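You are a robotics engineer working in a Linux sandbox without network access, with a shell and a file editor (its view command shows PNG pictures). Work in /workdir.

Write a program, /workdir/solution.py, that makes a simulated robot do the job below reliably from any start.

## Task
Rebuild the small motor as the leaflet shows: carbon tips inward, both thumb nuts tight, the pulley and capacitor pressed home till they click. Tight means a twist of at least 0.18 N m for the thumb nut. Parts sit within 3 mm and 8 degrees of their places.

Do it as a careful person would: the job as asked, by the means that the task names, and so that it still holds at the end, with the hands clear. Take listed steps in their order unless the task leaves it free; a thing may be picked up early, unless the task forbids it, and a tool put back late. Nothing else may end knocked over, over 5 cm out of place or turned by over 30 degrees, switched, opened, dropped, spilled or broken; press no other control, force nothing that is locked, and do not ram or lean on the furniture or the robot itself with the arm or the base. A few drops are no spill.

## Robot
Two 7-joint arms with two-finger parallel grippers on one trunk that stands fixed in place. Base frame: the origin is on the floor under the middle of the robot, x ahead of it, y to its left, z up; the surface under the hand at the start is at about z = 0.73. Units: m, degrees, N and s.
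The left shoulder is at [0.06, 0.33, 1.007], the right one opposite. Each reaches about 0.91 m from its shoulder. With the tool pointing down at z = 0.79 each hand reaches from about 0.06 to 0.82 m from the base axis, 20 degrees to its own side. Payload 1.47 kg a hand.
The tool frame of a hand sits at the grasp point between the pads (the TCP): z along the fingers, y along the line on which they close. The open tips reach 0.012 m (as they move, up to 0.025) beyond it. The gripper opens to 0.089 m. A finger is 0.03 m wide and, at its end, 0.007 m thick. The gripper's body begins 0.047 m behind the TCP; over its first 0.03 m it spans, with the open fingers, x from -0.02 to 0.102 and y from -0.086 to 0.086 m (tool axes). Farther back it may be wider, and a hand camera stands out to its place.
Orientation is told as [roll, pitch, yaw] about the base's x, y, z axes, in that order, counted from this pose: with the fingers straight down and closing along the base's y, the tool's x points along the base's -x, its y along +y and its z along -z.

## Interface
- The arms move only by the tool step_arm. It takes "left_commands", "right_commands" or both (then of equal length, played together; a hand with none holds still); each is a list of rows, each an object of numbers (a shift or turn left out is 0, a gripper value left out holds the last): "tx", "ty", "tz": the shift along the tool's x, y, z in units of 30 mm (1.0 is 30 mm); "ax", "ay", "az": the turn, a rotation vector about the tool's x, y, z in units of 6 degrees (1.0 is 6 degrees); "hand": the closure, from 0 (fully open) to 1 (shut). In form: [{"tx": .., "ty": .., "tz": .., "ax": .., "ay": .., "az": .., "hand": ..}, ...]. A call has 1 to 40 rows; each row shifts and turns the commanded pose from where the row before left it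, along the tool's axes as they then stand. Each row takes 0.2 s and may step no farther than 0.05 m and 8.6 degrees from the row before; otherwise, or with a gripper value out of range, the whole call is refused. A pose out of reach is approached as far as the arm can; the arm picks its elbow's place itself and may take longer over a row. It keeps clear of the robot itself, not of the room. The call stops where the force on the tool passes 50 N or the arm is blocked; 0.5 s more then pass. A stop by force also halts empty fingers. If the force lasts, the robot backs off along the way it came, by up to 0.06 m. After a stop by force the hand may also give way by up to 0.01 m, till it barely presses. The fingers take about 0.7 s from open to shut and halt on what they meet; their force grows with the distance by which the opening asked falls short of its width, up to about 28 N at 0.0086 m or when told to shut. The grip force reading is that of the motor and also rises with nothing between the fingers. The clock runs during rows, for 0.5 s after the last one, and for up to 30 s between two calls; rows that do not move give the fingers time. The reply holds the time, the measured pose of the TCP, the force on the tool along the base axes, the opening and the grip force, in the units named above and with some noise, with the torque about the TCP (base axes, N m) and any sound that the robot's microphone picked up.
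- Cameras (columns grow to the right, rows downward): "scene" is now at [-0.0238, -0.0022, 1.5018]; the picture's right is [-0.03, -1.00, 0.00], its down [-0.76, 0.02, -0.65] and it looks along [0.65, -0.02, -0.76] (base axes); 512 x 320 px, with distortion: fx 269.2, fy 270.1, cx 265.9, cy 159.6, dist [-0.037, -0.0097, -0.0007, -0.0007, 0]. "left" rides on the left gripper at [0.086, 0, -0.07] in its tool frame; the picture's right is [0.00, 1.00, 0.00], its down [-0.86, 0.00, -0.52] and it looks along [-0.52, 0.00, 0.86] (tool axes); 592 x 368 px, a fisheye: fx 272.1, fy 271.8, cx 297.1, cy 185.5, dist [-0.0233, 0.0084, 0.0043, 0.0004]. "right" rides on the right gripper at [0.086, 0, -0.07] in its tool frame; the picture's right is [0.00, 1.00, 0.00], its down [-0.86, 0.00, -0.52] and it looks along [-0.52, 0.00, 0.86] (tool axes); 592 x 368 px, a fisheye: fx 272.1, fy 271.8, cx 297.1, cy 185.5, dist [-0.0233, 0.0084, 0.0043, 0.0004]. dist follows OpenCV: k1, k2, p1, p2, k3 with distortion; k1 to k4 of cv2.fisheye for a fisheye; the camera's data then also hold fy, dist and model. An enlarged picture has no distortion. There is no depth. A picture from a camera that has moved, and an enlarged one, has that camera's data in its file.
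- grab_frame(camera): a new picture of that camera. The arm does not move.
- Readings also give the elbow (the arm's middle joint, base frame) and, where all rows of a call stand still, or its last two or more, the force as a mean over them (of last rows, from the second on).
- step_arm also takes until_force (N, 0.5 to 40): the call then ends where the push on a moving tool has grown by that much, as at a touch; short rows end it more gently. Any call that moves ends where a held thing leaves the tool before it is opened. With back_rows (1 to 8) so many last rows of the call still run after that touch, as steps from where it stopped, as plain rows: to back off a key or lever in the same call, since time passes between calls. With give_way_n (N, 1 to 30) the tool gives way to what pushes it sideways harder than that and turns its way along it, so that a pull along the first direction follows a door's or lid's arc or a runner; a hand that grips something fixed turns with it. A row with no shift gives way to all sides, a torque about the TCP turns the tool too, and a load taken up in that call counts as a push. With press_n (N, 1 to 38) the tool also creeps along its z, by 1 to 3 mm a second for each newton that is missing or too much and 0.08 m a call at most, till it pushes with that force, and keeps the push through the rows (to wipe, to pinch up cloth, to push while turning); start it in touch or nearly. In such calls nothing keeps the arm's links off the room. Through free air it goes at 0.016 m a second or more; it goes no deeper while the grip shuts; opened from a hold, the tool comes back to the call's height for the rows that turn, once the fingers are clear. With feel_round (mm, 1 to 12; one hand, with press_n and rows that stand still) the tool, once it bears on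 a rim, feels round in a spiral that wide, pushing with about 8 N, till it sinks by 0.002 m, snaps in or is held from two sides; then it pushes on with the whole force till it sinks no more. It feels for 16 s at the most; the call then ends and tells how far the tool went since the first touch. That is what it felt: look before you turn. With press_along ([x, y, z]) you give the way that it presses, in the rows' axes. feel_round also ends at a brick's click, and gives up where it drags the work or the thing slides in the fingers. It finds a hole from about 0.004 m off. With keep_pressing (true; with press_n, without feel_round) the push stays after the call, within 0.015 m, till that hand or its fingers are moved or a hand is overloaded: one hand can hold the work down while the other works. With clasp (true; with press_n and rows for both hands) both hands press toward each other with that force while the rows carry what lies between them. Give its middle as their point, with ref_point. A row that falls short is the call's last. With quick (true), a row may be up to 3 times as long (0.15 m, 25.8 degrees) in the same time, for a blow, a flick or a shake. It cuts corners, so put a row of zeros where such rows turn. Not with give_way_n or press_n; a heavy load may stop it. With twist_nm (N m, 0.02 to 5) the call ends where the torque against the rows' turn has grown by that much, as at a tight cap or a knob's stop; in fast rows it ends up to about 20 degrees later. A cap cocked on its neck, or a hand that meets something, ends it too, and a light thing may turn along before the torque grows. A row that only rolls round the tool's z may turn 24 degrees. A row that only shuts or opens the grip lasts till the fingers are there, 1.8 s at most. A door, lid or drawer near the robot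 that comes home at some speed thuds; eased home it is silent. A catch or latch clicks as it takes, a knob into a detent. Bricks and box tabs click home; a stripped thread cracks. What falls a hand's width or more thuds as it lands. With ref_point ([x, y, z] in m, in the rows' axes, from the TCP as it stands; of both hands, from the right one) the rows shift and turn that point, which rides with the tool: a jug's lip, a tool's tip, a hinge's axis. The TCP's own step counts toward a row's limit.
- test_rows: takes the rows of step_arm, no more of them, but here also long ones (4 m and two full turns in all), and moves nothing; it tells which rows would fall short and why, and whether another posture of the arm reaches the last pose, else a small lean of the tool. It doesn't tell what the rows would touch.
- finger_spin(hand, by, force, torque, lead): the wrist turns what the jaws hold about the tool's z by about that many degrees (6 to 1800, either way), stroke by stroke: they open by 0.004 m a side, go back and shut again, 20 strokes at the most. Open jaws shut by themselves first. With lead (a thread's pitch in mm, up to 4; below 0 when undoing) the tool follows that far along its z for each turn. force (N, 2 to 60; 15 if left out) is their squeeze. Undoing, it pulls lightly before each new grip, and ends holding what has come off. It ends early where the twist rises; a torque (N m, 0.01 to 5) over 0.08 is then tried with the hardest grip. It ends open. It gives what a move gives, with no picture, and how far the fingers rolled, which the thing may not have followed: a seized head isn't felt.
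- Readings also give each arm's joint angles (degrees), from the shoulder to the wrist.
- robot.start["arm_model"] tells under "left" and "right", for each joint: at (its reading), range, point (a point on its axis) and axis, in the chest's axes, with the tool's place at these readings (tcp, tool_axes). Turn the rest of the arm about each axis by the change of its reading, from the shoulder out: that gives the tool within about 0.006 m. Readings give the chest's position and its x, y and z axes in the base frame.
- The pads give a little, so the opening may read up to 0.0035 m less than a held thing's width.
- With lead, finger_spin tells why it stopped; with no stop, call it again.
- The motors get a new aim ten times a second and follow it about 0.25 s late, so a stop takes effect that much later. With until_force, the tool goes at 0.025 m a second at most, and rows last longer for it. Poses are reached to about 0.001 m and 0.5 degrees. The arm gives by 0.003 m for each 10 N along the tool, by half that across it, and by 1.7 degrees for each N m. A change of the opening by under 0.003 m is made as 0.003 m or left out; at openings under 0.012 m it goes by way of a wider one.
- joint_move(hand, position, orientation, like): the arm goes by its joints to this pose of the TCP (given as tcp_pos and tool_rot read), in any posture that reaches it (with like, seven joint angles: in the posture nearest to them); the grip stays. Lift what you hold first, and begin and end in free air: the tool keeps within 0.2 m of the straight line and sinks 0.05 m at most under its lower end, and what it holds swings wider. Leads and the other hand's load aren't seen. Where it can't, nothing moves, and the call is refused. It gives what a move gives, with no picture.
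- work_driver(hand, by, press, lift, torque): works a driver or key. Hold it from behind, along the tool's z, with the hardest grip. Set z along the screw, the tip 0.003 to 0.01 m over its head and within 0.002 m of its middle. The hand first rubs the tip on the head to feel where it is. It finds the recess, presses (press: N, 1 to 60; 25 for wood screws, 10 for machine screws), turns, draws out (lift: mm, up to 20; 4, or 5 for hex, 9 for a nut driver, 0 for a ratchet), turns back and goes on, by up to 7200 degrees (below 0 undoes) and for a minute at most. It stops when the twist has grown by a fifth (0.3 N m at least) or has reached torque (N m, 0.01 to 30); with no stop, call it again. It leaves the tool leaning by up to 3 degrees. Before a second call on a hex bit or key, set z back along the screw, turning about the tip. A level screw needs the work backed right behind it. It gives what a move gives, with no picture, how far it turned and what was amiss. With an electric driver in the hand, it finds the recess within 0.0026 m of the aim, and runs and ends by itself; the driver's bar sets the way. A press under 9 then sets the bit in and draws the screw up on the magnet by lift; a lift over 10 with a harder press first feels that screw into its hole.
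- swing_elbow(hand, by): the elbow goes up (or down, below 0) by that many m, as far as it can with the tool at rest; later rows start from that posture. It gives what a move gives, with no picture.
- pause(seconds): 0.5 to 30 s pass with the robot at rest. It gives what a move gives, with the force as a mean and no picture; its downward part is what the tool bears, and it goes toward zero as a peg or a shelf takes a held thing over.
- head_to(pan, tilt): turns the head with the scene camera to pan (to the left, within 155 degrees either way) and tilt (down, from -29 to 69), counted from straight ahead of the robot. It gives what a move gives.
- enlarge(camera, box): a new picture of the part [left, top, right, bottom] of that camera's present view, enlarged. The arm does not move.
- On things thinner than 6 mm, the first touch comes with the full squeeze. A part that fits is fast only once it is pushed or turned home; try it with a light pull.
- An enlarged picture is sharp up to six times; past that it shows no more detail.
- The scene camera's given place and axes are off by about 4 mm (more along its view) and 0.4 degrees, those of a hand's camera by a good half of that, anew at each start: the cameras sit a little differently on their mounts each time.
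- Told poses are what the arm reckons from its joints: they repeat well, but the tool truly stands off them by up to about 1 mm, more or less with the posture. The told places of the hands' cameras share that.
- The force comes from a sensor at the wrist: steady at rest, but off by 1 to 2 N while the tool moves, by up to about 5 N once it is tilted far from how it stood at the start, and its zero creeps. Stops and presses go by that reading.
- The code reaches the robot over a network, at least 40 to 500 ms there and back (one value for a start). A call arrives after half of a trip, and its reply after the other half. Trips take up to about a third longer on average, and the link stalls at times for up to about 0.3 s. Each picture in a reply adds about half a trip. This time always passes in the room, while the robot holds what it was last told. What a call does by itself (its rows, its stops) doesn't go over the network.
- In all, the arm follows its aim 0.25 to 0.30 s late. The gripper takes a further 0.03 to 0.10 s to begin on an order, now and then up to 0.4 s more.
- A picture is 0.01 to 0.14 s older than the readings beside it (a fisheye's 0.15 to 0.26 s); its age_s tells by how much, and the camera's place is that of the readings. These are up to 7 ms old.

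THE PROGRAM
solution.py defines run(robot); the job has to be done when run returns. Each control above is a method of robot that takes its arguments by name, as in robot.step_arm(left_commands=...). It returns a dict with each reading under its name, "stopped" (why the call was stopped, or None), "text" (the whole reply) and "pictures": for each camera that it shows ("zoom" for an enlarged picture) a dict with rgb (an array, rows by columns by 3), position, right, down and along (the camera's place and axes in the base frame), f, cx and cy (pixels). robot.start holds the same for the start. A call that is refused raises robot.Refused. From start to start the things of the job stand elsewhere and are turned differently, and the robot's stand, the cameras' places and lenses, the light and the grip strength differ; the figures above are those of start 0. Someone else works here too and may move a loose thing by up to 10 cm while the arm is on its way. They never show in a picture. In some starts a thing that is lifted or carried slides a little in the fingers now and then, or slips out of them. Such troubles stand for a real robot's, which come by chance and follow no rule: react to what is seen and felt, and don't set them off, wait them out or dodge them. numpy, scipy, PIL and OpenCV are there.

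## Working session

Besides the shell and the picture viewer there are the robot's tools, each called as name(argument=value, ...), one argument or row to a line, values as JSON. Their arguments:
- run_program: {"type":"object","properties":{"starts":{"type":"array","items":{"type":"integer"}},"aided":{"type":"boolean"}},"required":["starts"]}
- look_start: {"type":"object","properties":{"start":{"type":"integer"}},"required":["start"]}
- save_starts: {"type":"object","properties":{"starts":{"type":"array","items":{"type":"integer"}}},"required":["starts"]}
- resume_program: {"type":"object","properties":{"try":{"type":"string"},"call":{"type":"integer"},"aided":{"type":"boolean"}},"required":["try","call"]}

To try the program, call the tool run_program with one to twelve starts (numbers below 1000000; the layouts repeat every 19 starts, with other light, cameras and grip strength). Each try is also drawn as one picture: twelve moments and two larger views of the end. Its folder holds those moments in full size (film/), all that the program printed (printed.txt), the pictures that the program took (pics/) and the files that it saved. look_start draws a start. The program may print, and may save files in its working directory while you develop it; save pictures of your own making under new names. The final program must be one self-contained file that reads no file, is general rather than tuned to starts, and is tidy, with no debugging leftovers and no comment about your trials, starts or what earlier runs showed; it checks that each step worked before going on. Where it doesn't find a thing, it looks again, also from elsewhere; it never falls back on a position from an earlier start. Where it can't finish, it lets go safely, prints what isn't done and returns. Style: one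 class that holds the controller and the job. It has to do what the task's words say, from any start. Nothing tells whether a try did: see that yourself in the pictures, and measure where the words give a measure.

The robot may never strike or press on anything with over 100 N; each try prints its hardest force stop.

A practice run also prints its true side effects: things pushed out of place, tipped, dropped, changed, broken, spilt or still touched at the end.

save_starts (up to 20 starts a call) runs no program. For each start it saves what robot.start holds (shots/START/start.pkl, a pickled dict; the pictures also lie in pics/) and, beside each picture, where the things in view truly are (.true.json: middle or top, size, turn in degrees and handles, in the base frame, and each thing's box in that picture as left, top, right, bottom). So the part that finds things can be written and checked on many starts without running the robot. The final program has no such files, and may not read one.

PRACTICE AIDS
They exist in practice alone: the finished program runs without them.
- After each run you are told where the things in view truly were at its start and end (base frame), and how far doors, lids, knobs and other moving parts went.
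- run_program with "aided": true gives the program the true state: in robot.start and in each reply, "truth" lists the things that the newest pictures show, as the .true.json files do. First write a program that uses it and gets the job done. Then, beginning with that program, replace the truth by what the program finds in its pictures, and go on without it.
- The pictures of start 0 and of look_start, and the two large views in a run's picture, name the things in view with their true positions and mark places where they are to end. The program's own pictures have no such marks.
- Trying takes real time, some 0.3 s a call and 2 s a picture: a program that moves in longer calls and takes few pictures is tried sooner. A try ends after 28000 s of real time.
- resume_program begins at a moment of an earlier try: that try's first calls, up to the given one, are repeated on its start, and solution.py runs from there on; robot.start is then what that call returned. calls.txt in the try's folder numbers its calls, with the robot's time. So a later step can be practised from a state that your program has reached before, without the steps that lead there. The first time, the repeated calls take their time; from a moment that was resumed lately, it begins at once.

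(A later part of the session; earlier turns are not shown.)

View /tmp/m.png

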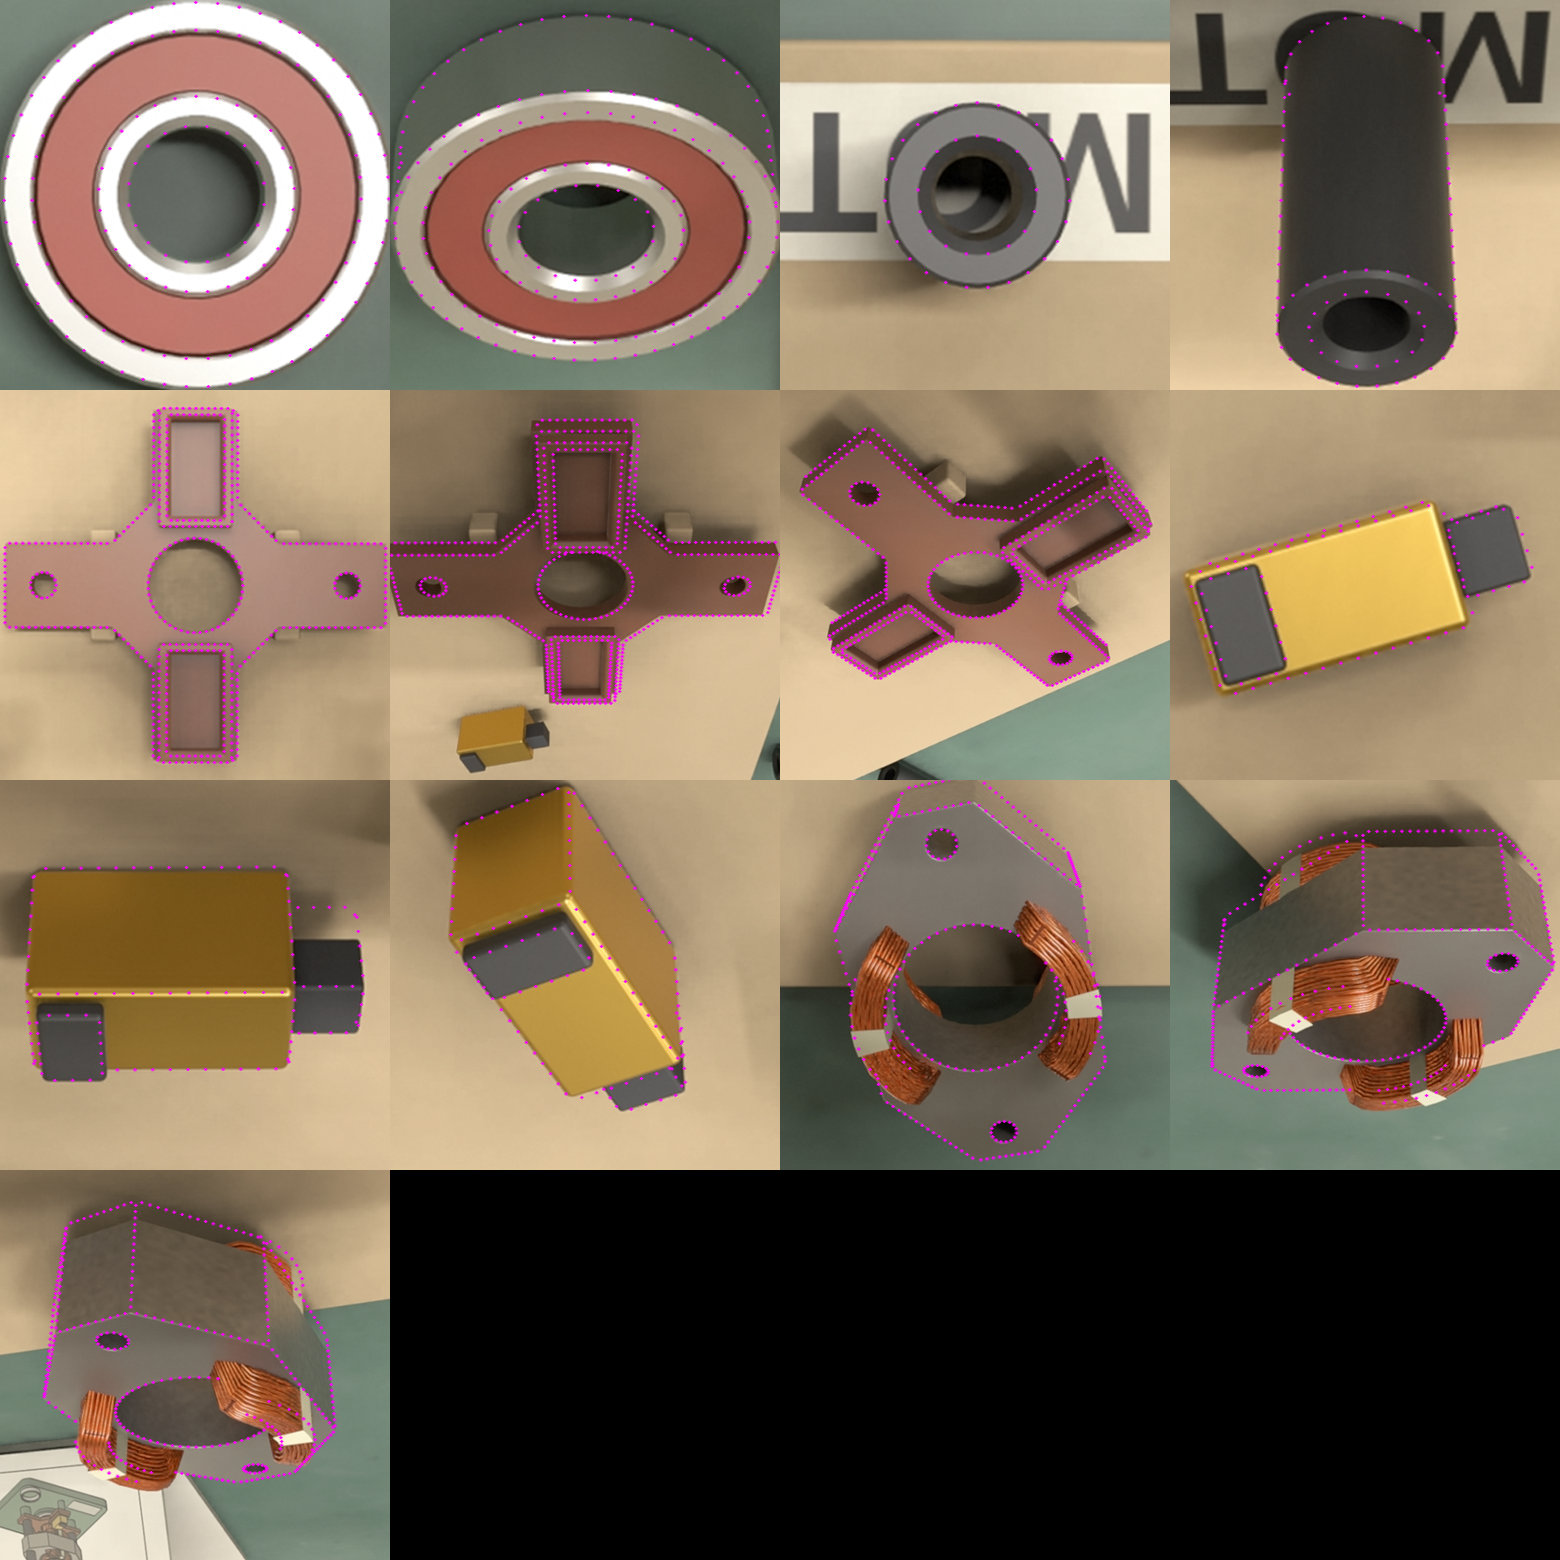

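```bash
cd /workdir; ls; ls dev; wc -l dev/*.py
```

```text
dev
pics
runs
shots
solution.py
start0
M0.pkl
a_geom.py
b_shapes.py
c_vision.py
dims.py
dv.py
lib0.py
models_p.py
mont.py
rect.py
tr.py
  101 dev/a_geom.py
  153 dev/b_shapes.py
  145 dev/c_vision.py
   31 dev/dims.py
   24 dev/dv.py
   58 dev/lib0.py
   53 dev/models_p.py
   12 dev/mont.py
   21 dev/rect.py
   13 dev/tr.py
  611 total
```

```bash
cd /workdir/dev; cat a_geom.py b_shapes.py
```

```text
import itertools
from types import SimpleNamespace

import cv2
import numpy as np
from scipy import ndimage, optimize
from scipy.spatial.transform import Rotation

X, Y, Z = np.eye(3)
FINGERS_DOWN = np.diag([-1.0, 1.0, -1.0])


# ---------------------------------------------------------------- geometry

def norm(v):
    return np.linalg.norm(v, axis=-1)


def unit(v):
    v = np.asarray(v, float)
    return v / np.maximum(norm(v), 1e-12)[..., None]


def turn(axis, degrees):
    return Rotation.from_rotvec(unit(axis) * degrees, degrees=True).as_matrix()


def rotvec(R):
    return Rotation.from_matrix(R).as_rotvec(degrees=True)


def angle_between(a, b):
    return np.degrees(np.arccos(np.clip(np.sum(unit(a) * unit(b), -1), -1, 1)))


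def pose(position=(0, 0, 0), R=None):
    T = np.eye(4)
    T[:3, 3] = position
    if R is not None:
        T[:3, :3] = R
    return T


def inverse(T):
    return pose(-T[:3, :3].T @ T[:3, 3], T[:3, :3].T)


def carry(T, points):
    return np.asarray(points, float) @ T[:3, :3].T + T[:3, 3]


def shifted(T, by):
    return pose(T[:3, 3] + by, T[:3, :3])


def nudged(T, step):
    """T shifted by step[:3] (mm) and turned about its origin by step[3:] (radians)."""
    return pose(T[:3, 3] + step[:3], Rotation.from_rotvec(step[3:]).as_matrix() @ T[:3, :3])


def difference(T, T0):
    """The step that nudges T0 to T."""
    return np.r_[T[:3, 3] - T0[:3, 3], np.radians(rotvec(T[:3, :3] @ T0[:3, :3].T))]


def aligning(a, b):
    """The least rotation that takes direction a to direction b."""
    axis = np.cross(unit(a), unit(b))
    if norm(axis) < 1e-9:
        axis = np.cross(a, X if abs(a[0]) < 0.9 else Y)
    return turn(axis, angle_between(a, b))


def tool_frame(yaw, lean):
    """Fingers down, then leant towards the camera's side by lean, then turned by yaw."""
    return turn(Z, yaw) @ turn(Y, lean) @ FINGERS_DOWN


# ---------------------------------------------------------------- arm kinematics

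def read_arm(model, chest):
    return SimpleNamespace(
        at=np.array(model["at"]), limits=np.array(model["range"]), axes=unit(model["axis"]),
        points=np.array(model["point"]) * 1000 + chest,
        tool=pose(np.array(model["tcp"]) * 1000 + chest, np.array(model["tool_axes"]).T))


def forward(arm, joints):
    """Tool poses, joint points and joint axes for rows of joint angles."""
    n = len(joints)
    R, t = np.tile(np.eye(3), (n, 1, 1)), np.zeros((n, 3))
    points, axes = np.zeros((n, 7, 3)), np.zeros((n, 7, 3))
    for i, (point, axis) in enumerate(zip(arm.points, arm.axes)):
        points[:, i], axes[:, i] = R @ point + t, R @ axis
        angle = np.radians(joints[:, i] - arm.at[i])[:, None, None]
        K = np.cross(np.eye(3), axis)
        R = R @ (np.eye(3) + np.sin(angle) * K + (1 - np.cos(angle)) * (K @ K))
        t = points[:, i] - R @ point
    tools = np.tile(np.eye(4), (n, 1, 1))
    tools[:, :3, :3], tools[:, :3, 3] = R @ arm.tool[:3, :3], R @ arm.tool[:3, 3] + t
    return tools, points, axes
# ---------------------------------------------------------------- shapes
# A shape is a list of features: convex solids, edges that show in pictures, and painted surface points.

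def circle_points(r, at=(0, 0), n=16, start=0.0, end=360.0):
    a = np.radians(start + (end - start) * (np.arange(n) + 0.5) / n)
    return np.c_[np.cos(a), np.sin(a)] * r + at


def rectangle(x0, x1, y0, y1):
    return np.array([[x0, y0], [x1, y0], [x1, y1], [x0, y1]], float)


def quartered(corners):
    """The outline of which these corners are the first quadrant."""
    q = np.array(corners, float)
    return np.vstack([q, q[::-1] * [-1, 1], -q, q[::-1] * [1, -1]])


def at_height(points, z):
    return np.c_[points, np.full(len(points), float(z))]


def line(p, q):
    p, q = np.array(p, float), np.array(q, float)
    n = int(np.clip(norm(q - p) / 1.7 + 0.37, 2, 16))
    return [("edge", p + (q - p) * ((np.arange(n) + 0.7) / (n + 0.4))[:, None], np.tile(unit(q - p), (n, 1)))]


def rim(r, z, at=(0, 0), start=0.0, end=360.0):
    n = int(np.clip(r * 3.7, 14, 56) * (end - start) / 360 + 1.37)
    ring = circle_points(1.0, n=n, start=start, end=end)
    return [("edge", at_height(ring * r + at, z), at_height(ring[:, ::-1] * [-1, 1], 0))]


def contour(polygon, z):
    return sum((line([*p, z], [*q, z]) for p, q in zip(polygon, np.roll(polygon, -1, 0))), [])


def uprights(corners, z0, z1):
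    return sum((line([*p, z0], [*p, z1]) for p in corners), [])


def flanks(r, z0, z1, at=(0, 0)):
    """The two outlines of a cylinder, which depend on where it is seen from."""
    return [("flank", np.array([*at, r, z0, z1], float))]


def solid(polygon, z0, z1, paint=None, lid=None):
    return [("solid", np.array(polygon, float), z0, z1, paint, lid or paint)]


def patch(points, z, paint, normal=1):
    return [("patch", at_height(points, z), np.tile(Z * normal, (len(points), 1)), paint)]


def block(polygon, z0, z1, paint):
    return solid(polygon, z0, z1, paint) + contour(polygon, z0) + contour(polygon, z1) + uprights(polygon, z0, z1)


def cylinder(r, z0, z1, paint, at=(0, 0), lid=None):
    body = solid(circle_points(r, at, 16 if r > 8 else 8), z0, z1, paint, lid)
    return body + rim(r, z0, at) + rim(r, z1, at) + flanks(r, z0, z1, at)


def prism_planes(polygon, z0, z1):
    """Outward normals and offsets of a convex prism, repeated up to 18 planes."""
    middle = polygon.mean(0)
    side = np.roll(polygon, -1, 0) - polygon
    normals = unit(side[:, ::-1] * [1, -1])
    normals *= np.sign(np.sum(normals * (polygon - middle), 1))[:, None]
    planes = np.vstack([np.c_[normals, np.zeros(len(side)), np.sum(normals * polygon, 1)], [0, 0, 1, z1], [0, 0, -1, -z0]])
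    return planes[np.arange(18) % len(planes)]


def prism_skin(polygon, z0, z1, step):
    """Points on a convex prism, their normals, and whether they lie on its upper face."""
    planes = prism_planes(polygon, z0, z1)
    points, normals = [], []
    heights = np.linspace(z0, z1, int((z1 - z0) / step + 0.99) + 1)
    for p, q, plane in zip(polygon, np.roll(polygon, -1, 0), planes):
        n = int(norm(q - p) / step + 0.99)
        for z in heights:
            points.append(at_height(p + (q - p) * (np.arange(n) / n)[:, None], z))
            normals.append(np.tile(plane[:3], (n, 1)))
    low, high = polygon.min(0), polygon.max(0)
    grid = np.array(list(itertools.product(*(np.arange(a + step / 2, b, step) for a, b in zip(low, high))))).reshape(-1, 2)
    grid = grid[(grid @ planes[:len(polygon), :2].T - planes[:len(polygon), 3]).max(1) < -0.5]
    for z, sign in ((z0, -1), (z1, 1)):
        points.append(at_height(grid, z))
        normals.append(np.tile(Z * sign, (len(grid), 1)))
    return np.vstack(points), np.vstack(normals)


def depth_in(planes, points):
    """How deep each point lies in each solid; below zero it is outside by at least that much."""
    return -(points @ planes[..., :3].reshape(-1, 3).T - planes[..., 3].ravel()).reshape(len(points), -1, 18).max(2)


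def planes_at(T, planes):
    normals = planes[..., :3] @ T[:3, :3].T
    return np.concatenate([normals, (planes[..., 3] + normals @ T[:3, 3])[..., None]], -1)


def hidden(points, eye, planes, slack=0.2):
    """Whether the line from each point to the eye passes through one of the solids."""
    if not len(planes) or not len(points):
        return np.zeros(len(points), bool)
    flat = planes.reshape(-1, 4).astype(np.float32)
    start = points.astype(np.float32) @ flat[:, :3].T - flat[:, 3] + slack
    rate = eye.astype(np.float32) @ flat[:, :3].T - flat[:, 3] + slack - start
    rate[np.abs(rate) < 1e-6] = 1e-6
    crossing = -start / rate
    shape = (len(points), len(planes), 18)
    enters = np.where(rate < 0, crossing, 0).reshape(shape).max(2)
    leaves = np.where(rate > 0, crossing, 1).reshape(shape).min(2)
    return (enters < leaves).any(1)


def build(features, step=3.0, **traits):
    of = lambda kind: [f[1:] for f in features if f[0] == kind]
    planes = np.array([prism_planes(*s[:3]) for s in of("solid")])
    skin, painted = [], [(p, n, np.full(len(p), PAINTS.index(paint))) for p, n, paint in of("patch")]
    for polygon, z0, z1, paint, lid in of("solid"):
        points, normals = prism_skin(polygon, z0, z1, step)
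        outside = depth_in(planes, points + 0.3 * normals).max(1) < 0
        skin.append(points[outside])
        upper = normals[:, 2] > 0.5
        inner = (normals[:, 2] != 0) | ((points[:, 2] > z0) & (points[:, 2] < z1))
        for mask, colour in ((~upper, paint), (upper, lid)):
            if colour in PAINTS:
                keep = mask & outside & inner
                painted.append((points[keep], normals[keep], np.full(keep.sum(), PAINTS.index(colour))))
    skin = np.vstack(skin)
    middle = (skin.min(0) + skin.max(0)) / 2
    stack = lambda rows, k, width: np.concatenate([r[k] for r in rows]) if rows else np.zeros((0, width))
    return SimpleNamespace(
        planes=planes, skin=skin, middle=middle, radius=norm(skin - middle).max(),
        edges=stack(of("edge"), 0, 3), tangents=stack(of("edge"), 1, 3), flanks=[f[0] for f in of("flank")],
        spots=stack(painted, 0, 3), spot_normals=stack(painted, 1, 3), paints=stack(painted, 2, 0), **traits)


def outline(shape, eye):
    """Edge points and their tangents, with the cylinders' flanks as they show from the eye (shape's frame)."""
    points, tangents = [shape.edges], [shape.tangents]
    for x, y, r, z0, z1 in shape.flanks:
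        towards = eye[:2] - (x, y)
        spread = np.arccos(min(r / max(norm(towards), 1e-6), 1.0))
        for a in np.arctan2(towards[1], towards[0]) + np.array([-spread, spread]):
            foot = x + r * np.cos(a), y + r * np.sin(a)
            _, along, direction = line([*foot, z0], [*foot, z1])[0]
            points.append(along)
            tangents.append(direction)
    return np.vstack(points), np.vstack(tangents)
```

```bash
cd /workdir/dev; cat models_p.py c_vision.py dv.py dims.py
```

```text
PAINTS=("green","wood","paper","black","grey","steel","brass","copper","red","brown","blue","cream","iron")
def base(th=11.7,hx=74.45,hy=59.5,cr=12.3,lx0=-65.05,lx1=-14.95,ly0=-53.9,ly1=-31.75,cx=56,cy=-42,co=15.4,ci=12.75,ch=6,so=20.7,si=15.45,sh=4,br=7.95,bh=15.8,py=41,pr=4.9,sx=40,sr=3,t0=107,t1=123.6,t2=124.6,tr=1.9):
    f=solid(quartered([(hx,hy-cr*0.6),(hx-cr*0.6,hy)]),-th,0,"green")
    for z in (0,-th):
        for s in (1,-1): f+=line((-hx+cr,s*hy,z),(hx-cr,s*hy,z))+line((s*hx,-hy+cr,z),(s*hx,hy-cr,z))
    for k,(a,b) in enumerate(((1,1),(-1,1),(-1,-1),(1,-1))): f+=rim(cr,0,(a*(hx-cr),b*(hy-cr)),90*k,90*k+90)
    f+=contour(rectangle(lx0,lx1,ly0,ly1),0)
    f+=cylinder(co,0,ch,None,(cx,cy))+rim(ci,ch,(cx,cy))+cylinder(so,0,sh,None)+rim(si,sh)
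    for s in (1,-1):
        at=(s*sx,0)
        f+=cylinder(br,0,bh,None,at)+cylinder(pr,0,bh,None,(0,s*py))+solid(circle_points(sr,at,8),bh,t1)+flanks(sr,bh,60,at)+flanks(sr,60,t0,at)+flanks(sr,t0,t1,at)+rim(sr,t0,at)+rim(tr,t2,at)
    return f
def bearing(r=15,h=9,s1=12.4,s0=7.7,b=5.2):
    f=cylinder(r,0,h,"steel",lid="none")
    for z in (0,h): f+=rim(s1,z)+rim(s0,z)+rim(b,z)
    return f
def plate(L=50,W=46,a=11,c=21,h=5,hr=3.4,sx=40,cr=12.2,px=9.3,p0=15,p1=46,ph=9,ix=7.5,i0=17,i1=44):
    o=quartered([(L,a),(c,a),(a,c),(a,W)])
    f=solid(rectangle(-L,L,-a,a),0,h,"brown")+solid(rectangle(-a,a,-W,W),0,h,"brown")+solid(quartered([(c,a),(a,c)]),0,h,"brown")
    f+=contour(o,0)+contour(o,h)+rim(cr,h)+rim(hr,h,(sx,0))+rim(hr,h,(-sx,0))
    for s in (1,-1): f+=solid(rectangle(-px,px,s*p0,s*p1),h,ph,"brown")+contour(rectangle(-px,px,s*p0,s*p1),ph)+contour(rectangle(-ix,ix,s*i0,s*i1),ph)
    return f
def holder(w=6,l=12,h=15.5,tw=3.5,tl=18,t0=4,t1=12,cw=5,c0=-11.5,c1=-5.5,ch=17):
    return block(rectangle(-w,w,-l,l),0,h,"brass")+block(rectangle(-tw,tw,l,tl),t0,t1,"black")+solid(rectangle(-cw,cw,c0,c1),h,ch,"black")+contour(rectangle(-cw,cw,c0,c1),ch)
def sleeve(r=7,h=30,b=4.4):
    return cylinder(r,0,h,"black")+rim(b,0)+rim(b,h)
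def stator(L=48,a=9,c=24,W=29,h=30,br=20,hr=3.4,sx=40,ch=8,c0=21,c1=29,ca=48,tw=3.7):
    f=block(quartered([(L,a),(c,W)]),0,h,"iron")
    for z in (0,h):
        f+=rim(br,z)+rim(hr,z,(sx,0))+rim(hr,z,(-sx,0))
    for s in (90,270):
        for z0,z1,z in ((h,h+ch,h+ch),(-ch,0,-ch)):
            for k in (-1,0,1):
                a0,a1=s+(k-0.5)*ca*2/3,s+(k+0.5)*ca*2/3
                f+=solid([(r*np.cos(np.radians(t)),r*np.sin(np.radians(t))) for r,t in ((c0,a0),(c1,a0),(c1,a1),(c0,a1))],z0,z1,"copper")
            f+=rim(c1,z,start=s-ca*0.7,end=s+ca*0.7)+rim(c0,z,start=s-ca*0.7,end=s+ca*0.7)
    return f
def rotor(r0=5,z1=9,r1=7,z2=19,r2=10,z3=35,z4=49,r4=19,z5=75,z6=88,H=141,rc=16):
    return cylinder(r0,0,z1,"steel")+cylinder(r1,z1,z2,"steel")+cylinder(r2,z2,z3,"copper")+solid(circle_points(rc),z3+5,z4,"copper")+cylinder(r4,z4,z5,"iron")+solid(circle_points(rc),z5,z6-5,"copper")+solid(circle_points(r0,n=8),z6-5,H,"steel")+flanks(r0,z6,115)+flanks(r0,115,H-1)+rim(r0-1,H)
def fan(r=27,t=1.5,hr=9,h=11,b=5.3,bh=10):
    f=cylinder(r,0,t,"cream")+cylinder(hr,t,h,"cream")+rim(b,h)
    return f
def bracket(L=51,a=8,c=11,W=22,h=8,sx=40,hr=3.4,ro=20,ri=16.3,H=13,cr=11):
    o=quartered([(L,a),(c,W)])
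    return solid(o,0,h,"grey")+contour(o,0)+contour(o,h)+rim(hr,h,(sx,0))+rim(hr,h,(-sx,0))+cylinder(ro,h,H,"grey")+rim(ri,H)
def washer(r=10,h=2,b=3.5):
    return cylinder(r,0,h,"steel")+rim(b,0)+rim(b,h)
def nut(r=12.7,z=6,h=16,c=8,b=3.4):
    return cylinder(c,0,z,"brass")+cylinder(r,z,h,"brass")+rim(b,h)+rim(b,0)
def capacitor(r=12,h=38,b0=17,b1=28,lr=11):
    return cylinder(r,0,h,"blue")+rim(r,b0)+rim(r,b1)+rim(lr,h)
def pulley(r=15,z=5,h=21,c=9,b=6):
    return cylinder(c,0,z,"black")+cylinder(r,z,h,"black")+rim(b,0)
# ---------------------------------------------------------------- pictures

def read_view(picture, mount=np.eye(4)):
    """A pinhole view; mount is the correction to the camera's told place."""
    axes = Rotation.from_matrix(np.c_[picture["right"], picture["down"], picture["along"]]).as_matrix()
    told = pose(np.array(picture["position"]) * 1000, axes)
    return SimpleNamespace(told=told, T=told @ mount, f=picture["f"], centre=np.array([picture["cx"], picture["cy"]]),
                           rgb=np.asarray(picture["rgb"], np.float32), blurred={}, blockers=np.zeros((0, 18, 4)))


def project(view, points):
    """Pixels and depths of points."""
    local = (np.asarray(points, float) - view.T[:3, 3]) @ view.T[:3, :3]
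    depth = np.maximum(local[..., 2], 1e-3)
    return view.centre + view.f * local[..., :2] / depth[..., None], depth


def ray(view, pixels):
    flat = (np.asarray(pixels, float) - view.centre) / view.f
    return unit(np.concatenate([flat, np.ones(flat.shape[:-1] + (1,))], -1) @ view.T[:3, :3].T)


def on_level(view, pixels, z):
    rays = ray(view, pixels)
    return view.T[:3, 3] + rays * ((z - view.T[2, 3]) / np.minimum(rays[..., 2:], -1e-3))


def in_frame(view, pixels, border=2):
    height, width = view.rgb.shape[:2]
    return (pixels >= border).all(-1) & (pixels < (width - 1 - border, height - 1 - border)).all(-1)


def blurred(view, sigma):
    sigma = 0.7 * 1.5 ** max(0, round(np.log(sigma / 0.7) / np.log(1.5)))
    if sigma not in view.blurred:
        view.blurred[sigma] = cv2.GaussianBlur(view.rgb, (0, 0), sigma)
    return view.blurred[sigma]


def sample(image, pixels):
    flat = pixels.reshape(len(pixels), -1, 2).astype(np.float32)
    values = cv2.remap(image, flat, None, cv2.INTER_LINEAR, borderMode=cv2.BORDER_REPLICATE)
    return values.reshape(pixels.shape[:-1] + image.shape[2:])


def image_normals(view, points, tangents):
    """Unit normals of the edges in the picture, and how little each edge is foreshortened."""
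    pixels, depth = project(view, points)
    along = project(view, points + 0.1 * tangents)[0] - pixels
    return unit(along[:, ::-1] * [1, -1]), norm(along) * depth / (0.1 * view.f)


def seen_edges(shape, T, view):
    """The shape's edge points and tangents (own frame), and which of them the view should show."""
    eye = carry(inverse(T), view.T[:3, 3])
    points, tangents = outline(shape, eye)
    world = carry(T, points)
    shown = in_frame(view, project(view, world)[0]) & (image_normals(view, world, tangents @ T[:3, :3].T)[1] > 0.25)
    shown[shown] = ~hidden(points[shown], eye, shape.planes)
    shown[shown] = ~hidden(world[shown], view.T[:3, 3], view.blockers)
    return points, tangents, shown


def find_edges(view, pixels, normals, reach):
    """For each pixel, the offset along its normal to the best edge within reach, and that edge's strength (0 to 1)."""
    step = max(0.7, reach / 7)
    offsets = step * np.arange(-int(reach / step) - 2, int(reach / step) + 3)
    along = normals[:, ::-1] * [1, -1]
    lines = pixels[:, None, None] + offsets[:, None, None] * normals[:, None, None]
    strips = sample(blurred(view, step), lines + step * np.array([-3, -1.5, 0, 1.5, 3])[:, None] * along[:, None, None])
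    profile = strips.mean(2)
    slope = norm(profile[:, 2:] - profile[:, :-2])
    unevenness = norm(strips[:, 1:-1, 3:].mean(2) - strips[:, 1:-1, :2].mean(2))
    contrast = np.maximum(slope - 0.3 * unevenness, 0) / (norm(profile[:, 1:-1]) + 60)
    peak = (slope[:, 1:-1] > slope[:, :-2]) & (slope[:, 1:-1] >= slope[:, 2:])
    strength = peak * np.clip((contrast[:, 1:-1] - 0.015) / 0.06, 0, 1)
    merit = strength * contrast[:, 1:-1] ** 0.35 * np.exp(-1.5 * (offsets[2:-2] / reach) ** 2)
    best, rows = merit.argmax(1), np.arange(len(pixels))
    before, top, after = (slope[rows, best + k] for k in range(3))
    fraction = np.clip(0.5 * (after - before) / np.maximum(2 * top - before - after, 1e-6), -0.5, 0.5)
    return offsets[2:-2][best] + fraction * step, strength[rows, best]


def pixel_rates(view, world, normals, origin):
    """How far each edge pixel moves along its normal for a shift (mm) or a turn about origin (radians)."""
    pixels, depth = project(view, world)
    flat = (pixels - view.centre) / view.f
    by_shift = (np.c_[normals, -np.sum(normals * flat, 1)] * (view.f / depth)[:, None]) @ view.T[:3, :3].T
    return np.c_[by_shift, np.cross(world - origin, by_shift)]


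def belief(shift, tilt, spin=None):
    """The information of a pose known to within these spreads (mm, degrees)."""
    spreads = np.r_[np.broadcast_to(shift, 3), np.radians([tilt, tilt, tilt if spin is None else spin])]
    return np.diag(spreads ** -2.0)


def fit_pose(shape, T, views, reaches=(3.0, 1.5, 0.8, 0.5), prior=None, anchor=None):
    """Pull the shape's edges onto those in the views; reaches are the search widths (mm), round by round."""
    prior = belief(10, 20) if prior is None else prior
    anchor = T if anchor is None else anchor
    information, support = prior, []
    for reach in reaches:
        seen = [(view, *seen_edges(shape, T, view)) for view in views]
        for _ in range(3):
            rates, offsets, weights, widths, support = [], [], [], [], []
            for view, points, tangents, shown in seen:
                if shown.sum() < 8:
                    support.append(0.0)
                    continue
                world = carry(T, points[shown])
                pixels, depth = project(view, world)
                normals = image_normals(view, world, tangents[shown] @ T[:3, :3].T)[0]
                scale = view.f / np.median(depth)
                width = max(2.2, reach * scale)
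                offset, strength = find_edges(view, pixels, normals, width)
                support.append(np.mean(np.minimum(2 * strength, 1) * (np.abs(offset) < max(1.1, 0.35 * scale))))
                rates.append(pixel_rates(view, world, normals, T[:3, 3]))
                offsets.append(offset)
                weights.append(strength * min(1.0, 60 / shown.sum()))
                widths.append(np.full(len(offset), width))
            if not rates:
                return SimpleNamespace(T=T, support=0.0, supports=support, information=prior)
            J, r, w, width = np.vstack(rates), *(np.concatenate(a) for a in (offsets, weights, widths))
            step = np.zeros(6)
            for _ in range(3):
                robust = w / (1 + ((r - J @ step) / (0.3 * width)) ** 2) ** 2 / (0.25 * width) ** 2
                information = J.T @ (J * robust[:, None]) + prior
                step = np.linalg.solve(information, J.T @ (robust * r) - prior @ difference(T, anchor))
            T = nudged(T, step)
    return SimpleNamespace(T=T, support=float(np.mean(support)), supports=support, information=information)


def calibrate(views, fits):
    """The camera's mount correction and the pose of one fixed thing, from its fits in several views."""
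    whiteners = [np.linalg.cholesky(np.linalg.inv(np.linalg.inv(fit.information) + np.linalg.inv(belief(0.25, 0.08)))).T
                 for fit in fits]

    def misfit(x):
        mount, T = nudged(np.eye(4), x[:6]), nudged(fits[0].T, x[6:])
        errors = [W @ difference(view.told @ mount @ inverse(view.T) @ fit.T, T) for view, fit, W in zip(views, fits, whiteners)]
        return np.concatenate(errors + [np.sqrt(belief(2.5, 0.3)) @ x[:6]])

    x = optimize.least_squares(misfit, np.zeros(12), loss="soft_l1", x_scale=np.tile([1, 1, 1, 0.003, 0.003, 0.003], 2)).x
    return nudged(np.eye(4), x[:6]), nudged(fits[0].T, x[6:])
import pickle,sys,inspect,time,glob,os,json
def ld(*fs):
    g=globals()
    for f in fs: exec(compile(open('/workdir/dev/'+f+'.py').read(),f,'exec'),g)
def V(f,mount=None):
    p=pickle.load(open(f if f.endswith('.pkl') else '/workdir/runs/'+f+'.pkl','rb')); v=read_view(p) if mount is None else read_view(p,mount); v.pic=p; return v
def draw(v,items,crop=None,size=None,pad=1.15):
    im=(255*(v.rgb/255)**0.8).astype('u1')[:,:,::-1].copy()
    k=1.0;o=np.zeros(2)
    if crop is not None:
        sh,T=items[crop][:2]; c,d=project(v,carry(T,sh.middle)); r=sh.radius*pad*v.f/d
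        size=size or 400; k=size/(2*r); o=c-r
        im=cv2.warpAffine(im,np.array([[k,0,-k*o[0]],[0,k,-k*o[1]]]),(size,size),flags=cv2.INTER_CUBIC)
    for it in items:
        sh,T=it[:2]
        p,t,s=seen_edges(sh,T,v); uv=(project(v,carry(T,p[s]))[0]-o)*k
        for a in uv: cv2.circle(im,(int(a[0]*16),int(a[1]*16)),int(16*(1 if crop is not None else 0.5)),it[2] if len(it)>2 else (255,0,255),-1,cv2.LINE_AA,4)
    return im
def sheet(ims,cols,out='/tmp/m.png',labels=None):
    h=max(i.shape[0] for i in ims); w=max(i.shape[1] for i in ims); M=np.zeros((-(-len(ims)//cols)*h,cols*w,3),'u1')
    for k,i in enumerate(ims):
        y,x=k//cols*h,k%cols*w; M[y:y+i.shape[0],x:x+i.shape[1]]=i
        if labels: cv2.putText(M,str(labels[k]),(x+3,y+12),0,0.42,(0,255,255),1)
    cv2.imwrite(out,M)
exec(open('/workdir/dev/dv.py').read()); ld('a_geom','b_shapes','models_p','c_vision')
def edges_only(fs):
    of=lambda k:[f[1:] for f in fs if f[0]==k]
    return SimpleNamespace(edges=np.vstack([e[0] for e in of('edge')]),tangents=np.vstack([e[1] for e in of('edge')]),flanks=[f[0] for f in of('flank')])
def fit_dims(fn,views,Ts,fixed=(),reaches=(1.5,1,0.7,0.5,0.4,0.4),P=None,tie=None):
    P0={k:float(v.default) for k,v in inspect.signature(fn).parameters.items()}; P0.update(P or {}); P=dict(P0)
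    keys=[k for k in P if k not in fixed]; n=len(keys)
    for reach in reaches:
        sh=build(fn(**P),step=8); alt=[edges_only(fn(**{**P,k:P[k]+1e-4})) for k in keys]
        for it in range(2):
            N=n+6*len(views); H=np.eye(N)*1e-3; g=np.zeros(N)
            H[:n,:n]+=np.eye(n)*1.0; g[:n]+=np.array([P0[k]-P[k] for k in keys])
            if it: sh=build(fn(**P),step=8); alt=[edges_only(fn(**{**P,k:P[k]+1e-4})) for k in keys]
            for i,(v,T) in enumerate(zip(views,Ts)):
                p,t,s=seen_edges(sh,T,v); eye=carry(inverse(T),v.T[:3,3]); w=carry(T,p[s]); uv,d=project(v,w)
                nr=image_normals(v,w,t[s]@T[:3,:3].T)[0]; width=max(2.2,reach*v.f/np.median(d))
                r,st=find_edges(v,uv,nr,width); J=np.zeros((len(r),N)); Jp=pixel_rates(v,w,nr,T[:3,3]); J[:,n+6*i:n+6*i+6]=Jp
                for j,a in enumerate(alt):
                    q=outline(a,eye)[0]
                    if len(q)==len(p): J[:,j]=np.sum(Jp[:,:3]*(((q-p)[s]/1e-4)@T[:3,:3].T),1)
                wt=st/(1+(r/(0.4*width))**2)**2/(0.3*width)**2
                H+=J.T@(J*wt[:,None]); g+=J.T@(wt*r)
                if i:
                    B=tie if tie is not None else belief(0.3,0.15); a=slice(n,n+6); b=slice(n+6*i,n+6*i+6); e=difference(T,Ts[0])
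                    H[a,a]+=B;H[b,b]+=B;H[a,b]-=B;H[b,a]-=B; g[b]-=B@e; g[a]+=B@e
            H[n:,n:]+=np.kron(np.eye(len(views)),belief(3,3))
            x=np.linalg.solve(H,g)
            for j,k in enumerate(keys): P[k]+=x[j]
            Ts=[nudged(T,x[n+6*i:n+6*i+6]) for i,T in enumerate(Ts)]
    return P,Ts
def fmt(P): return ','.join('%s=%.2f'%kv for kv in P.items())
```

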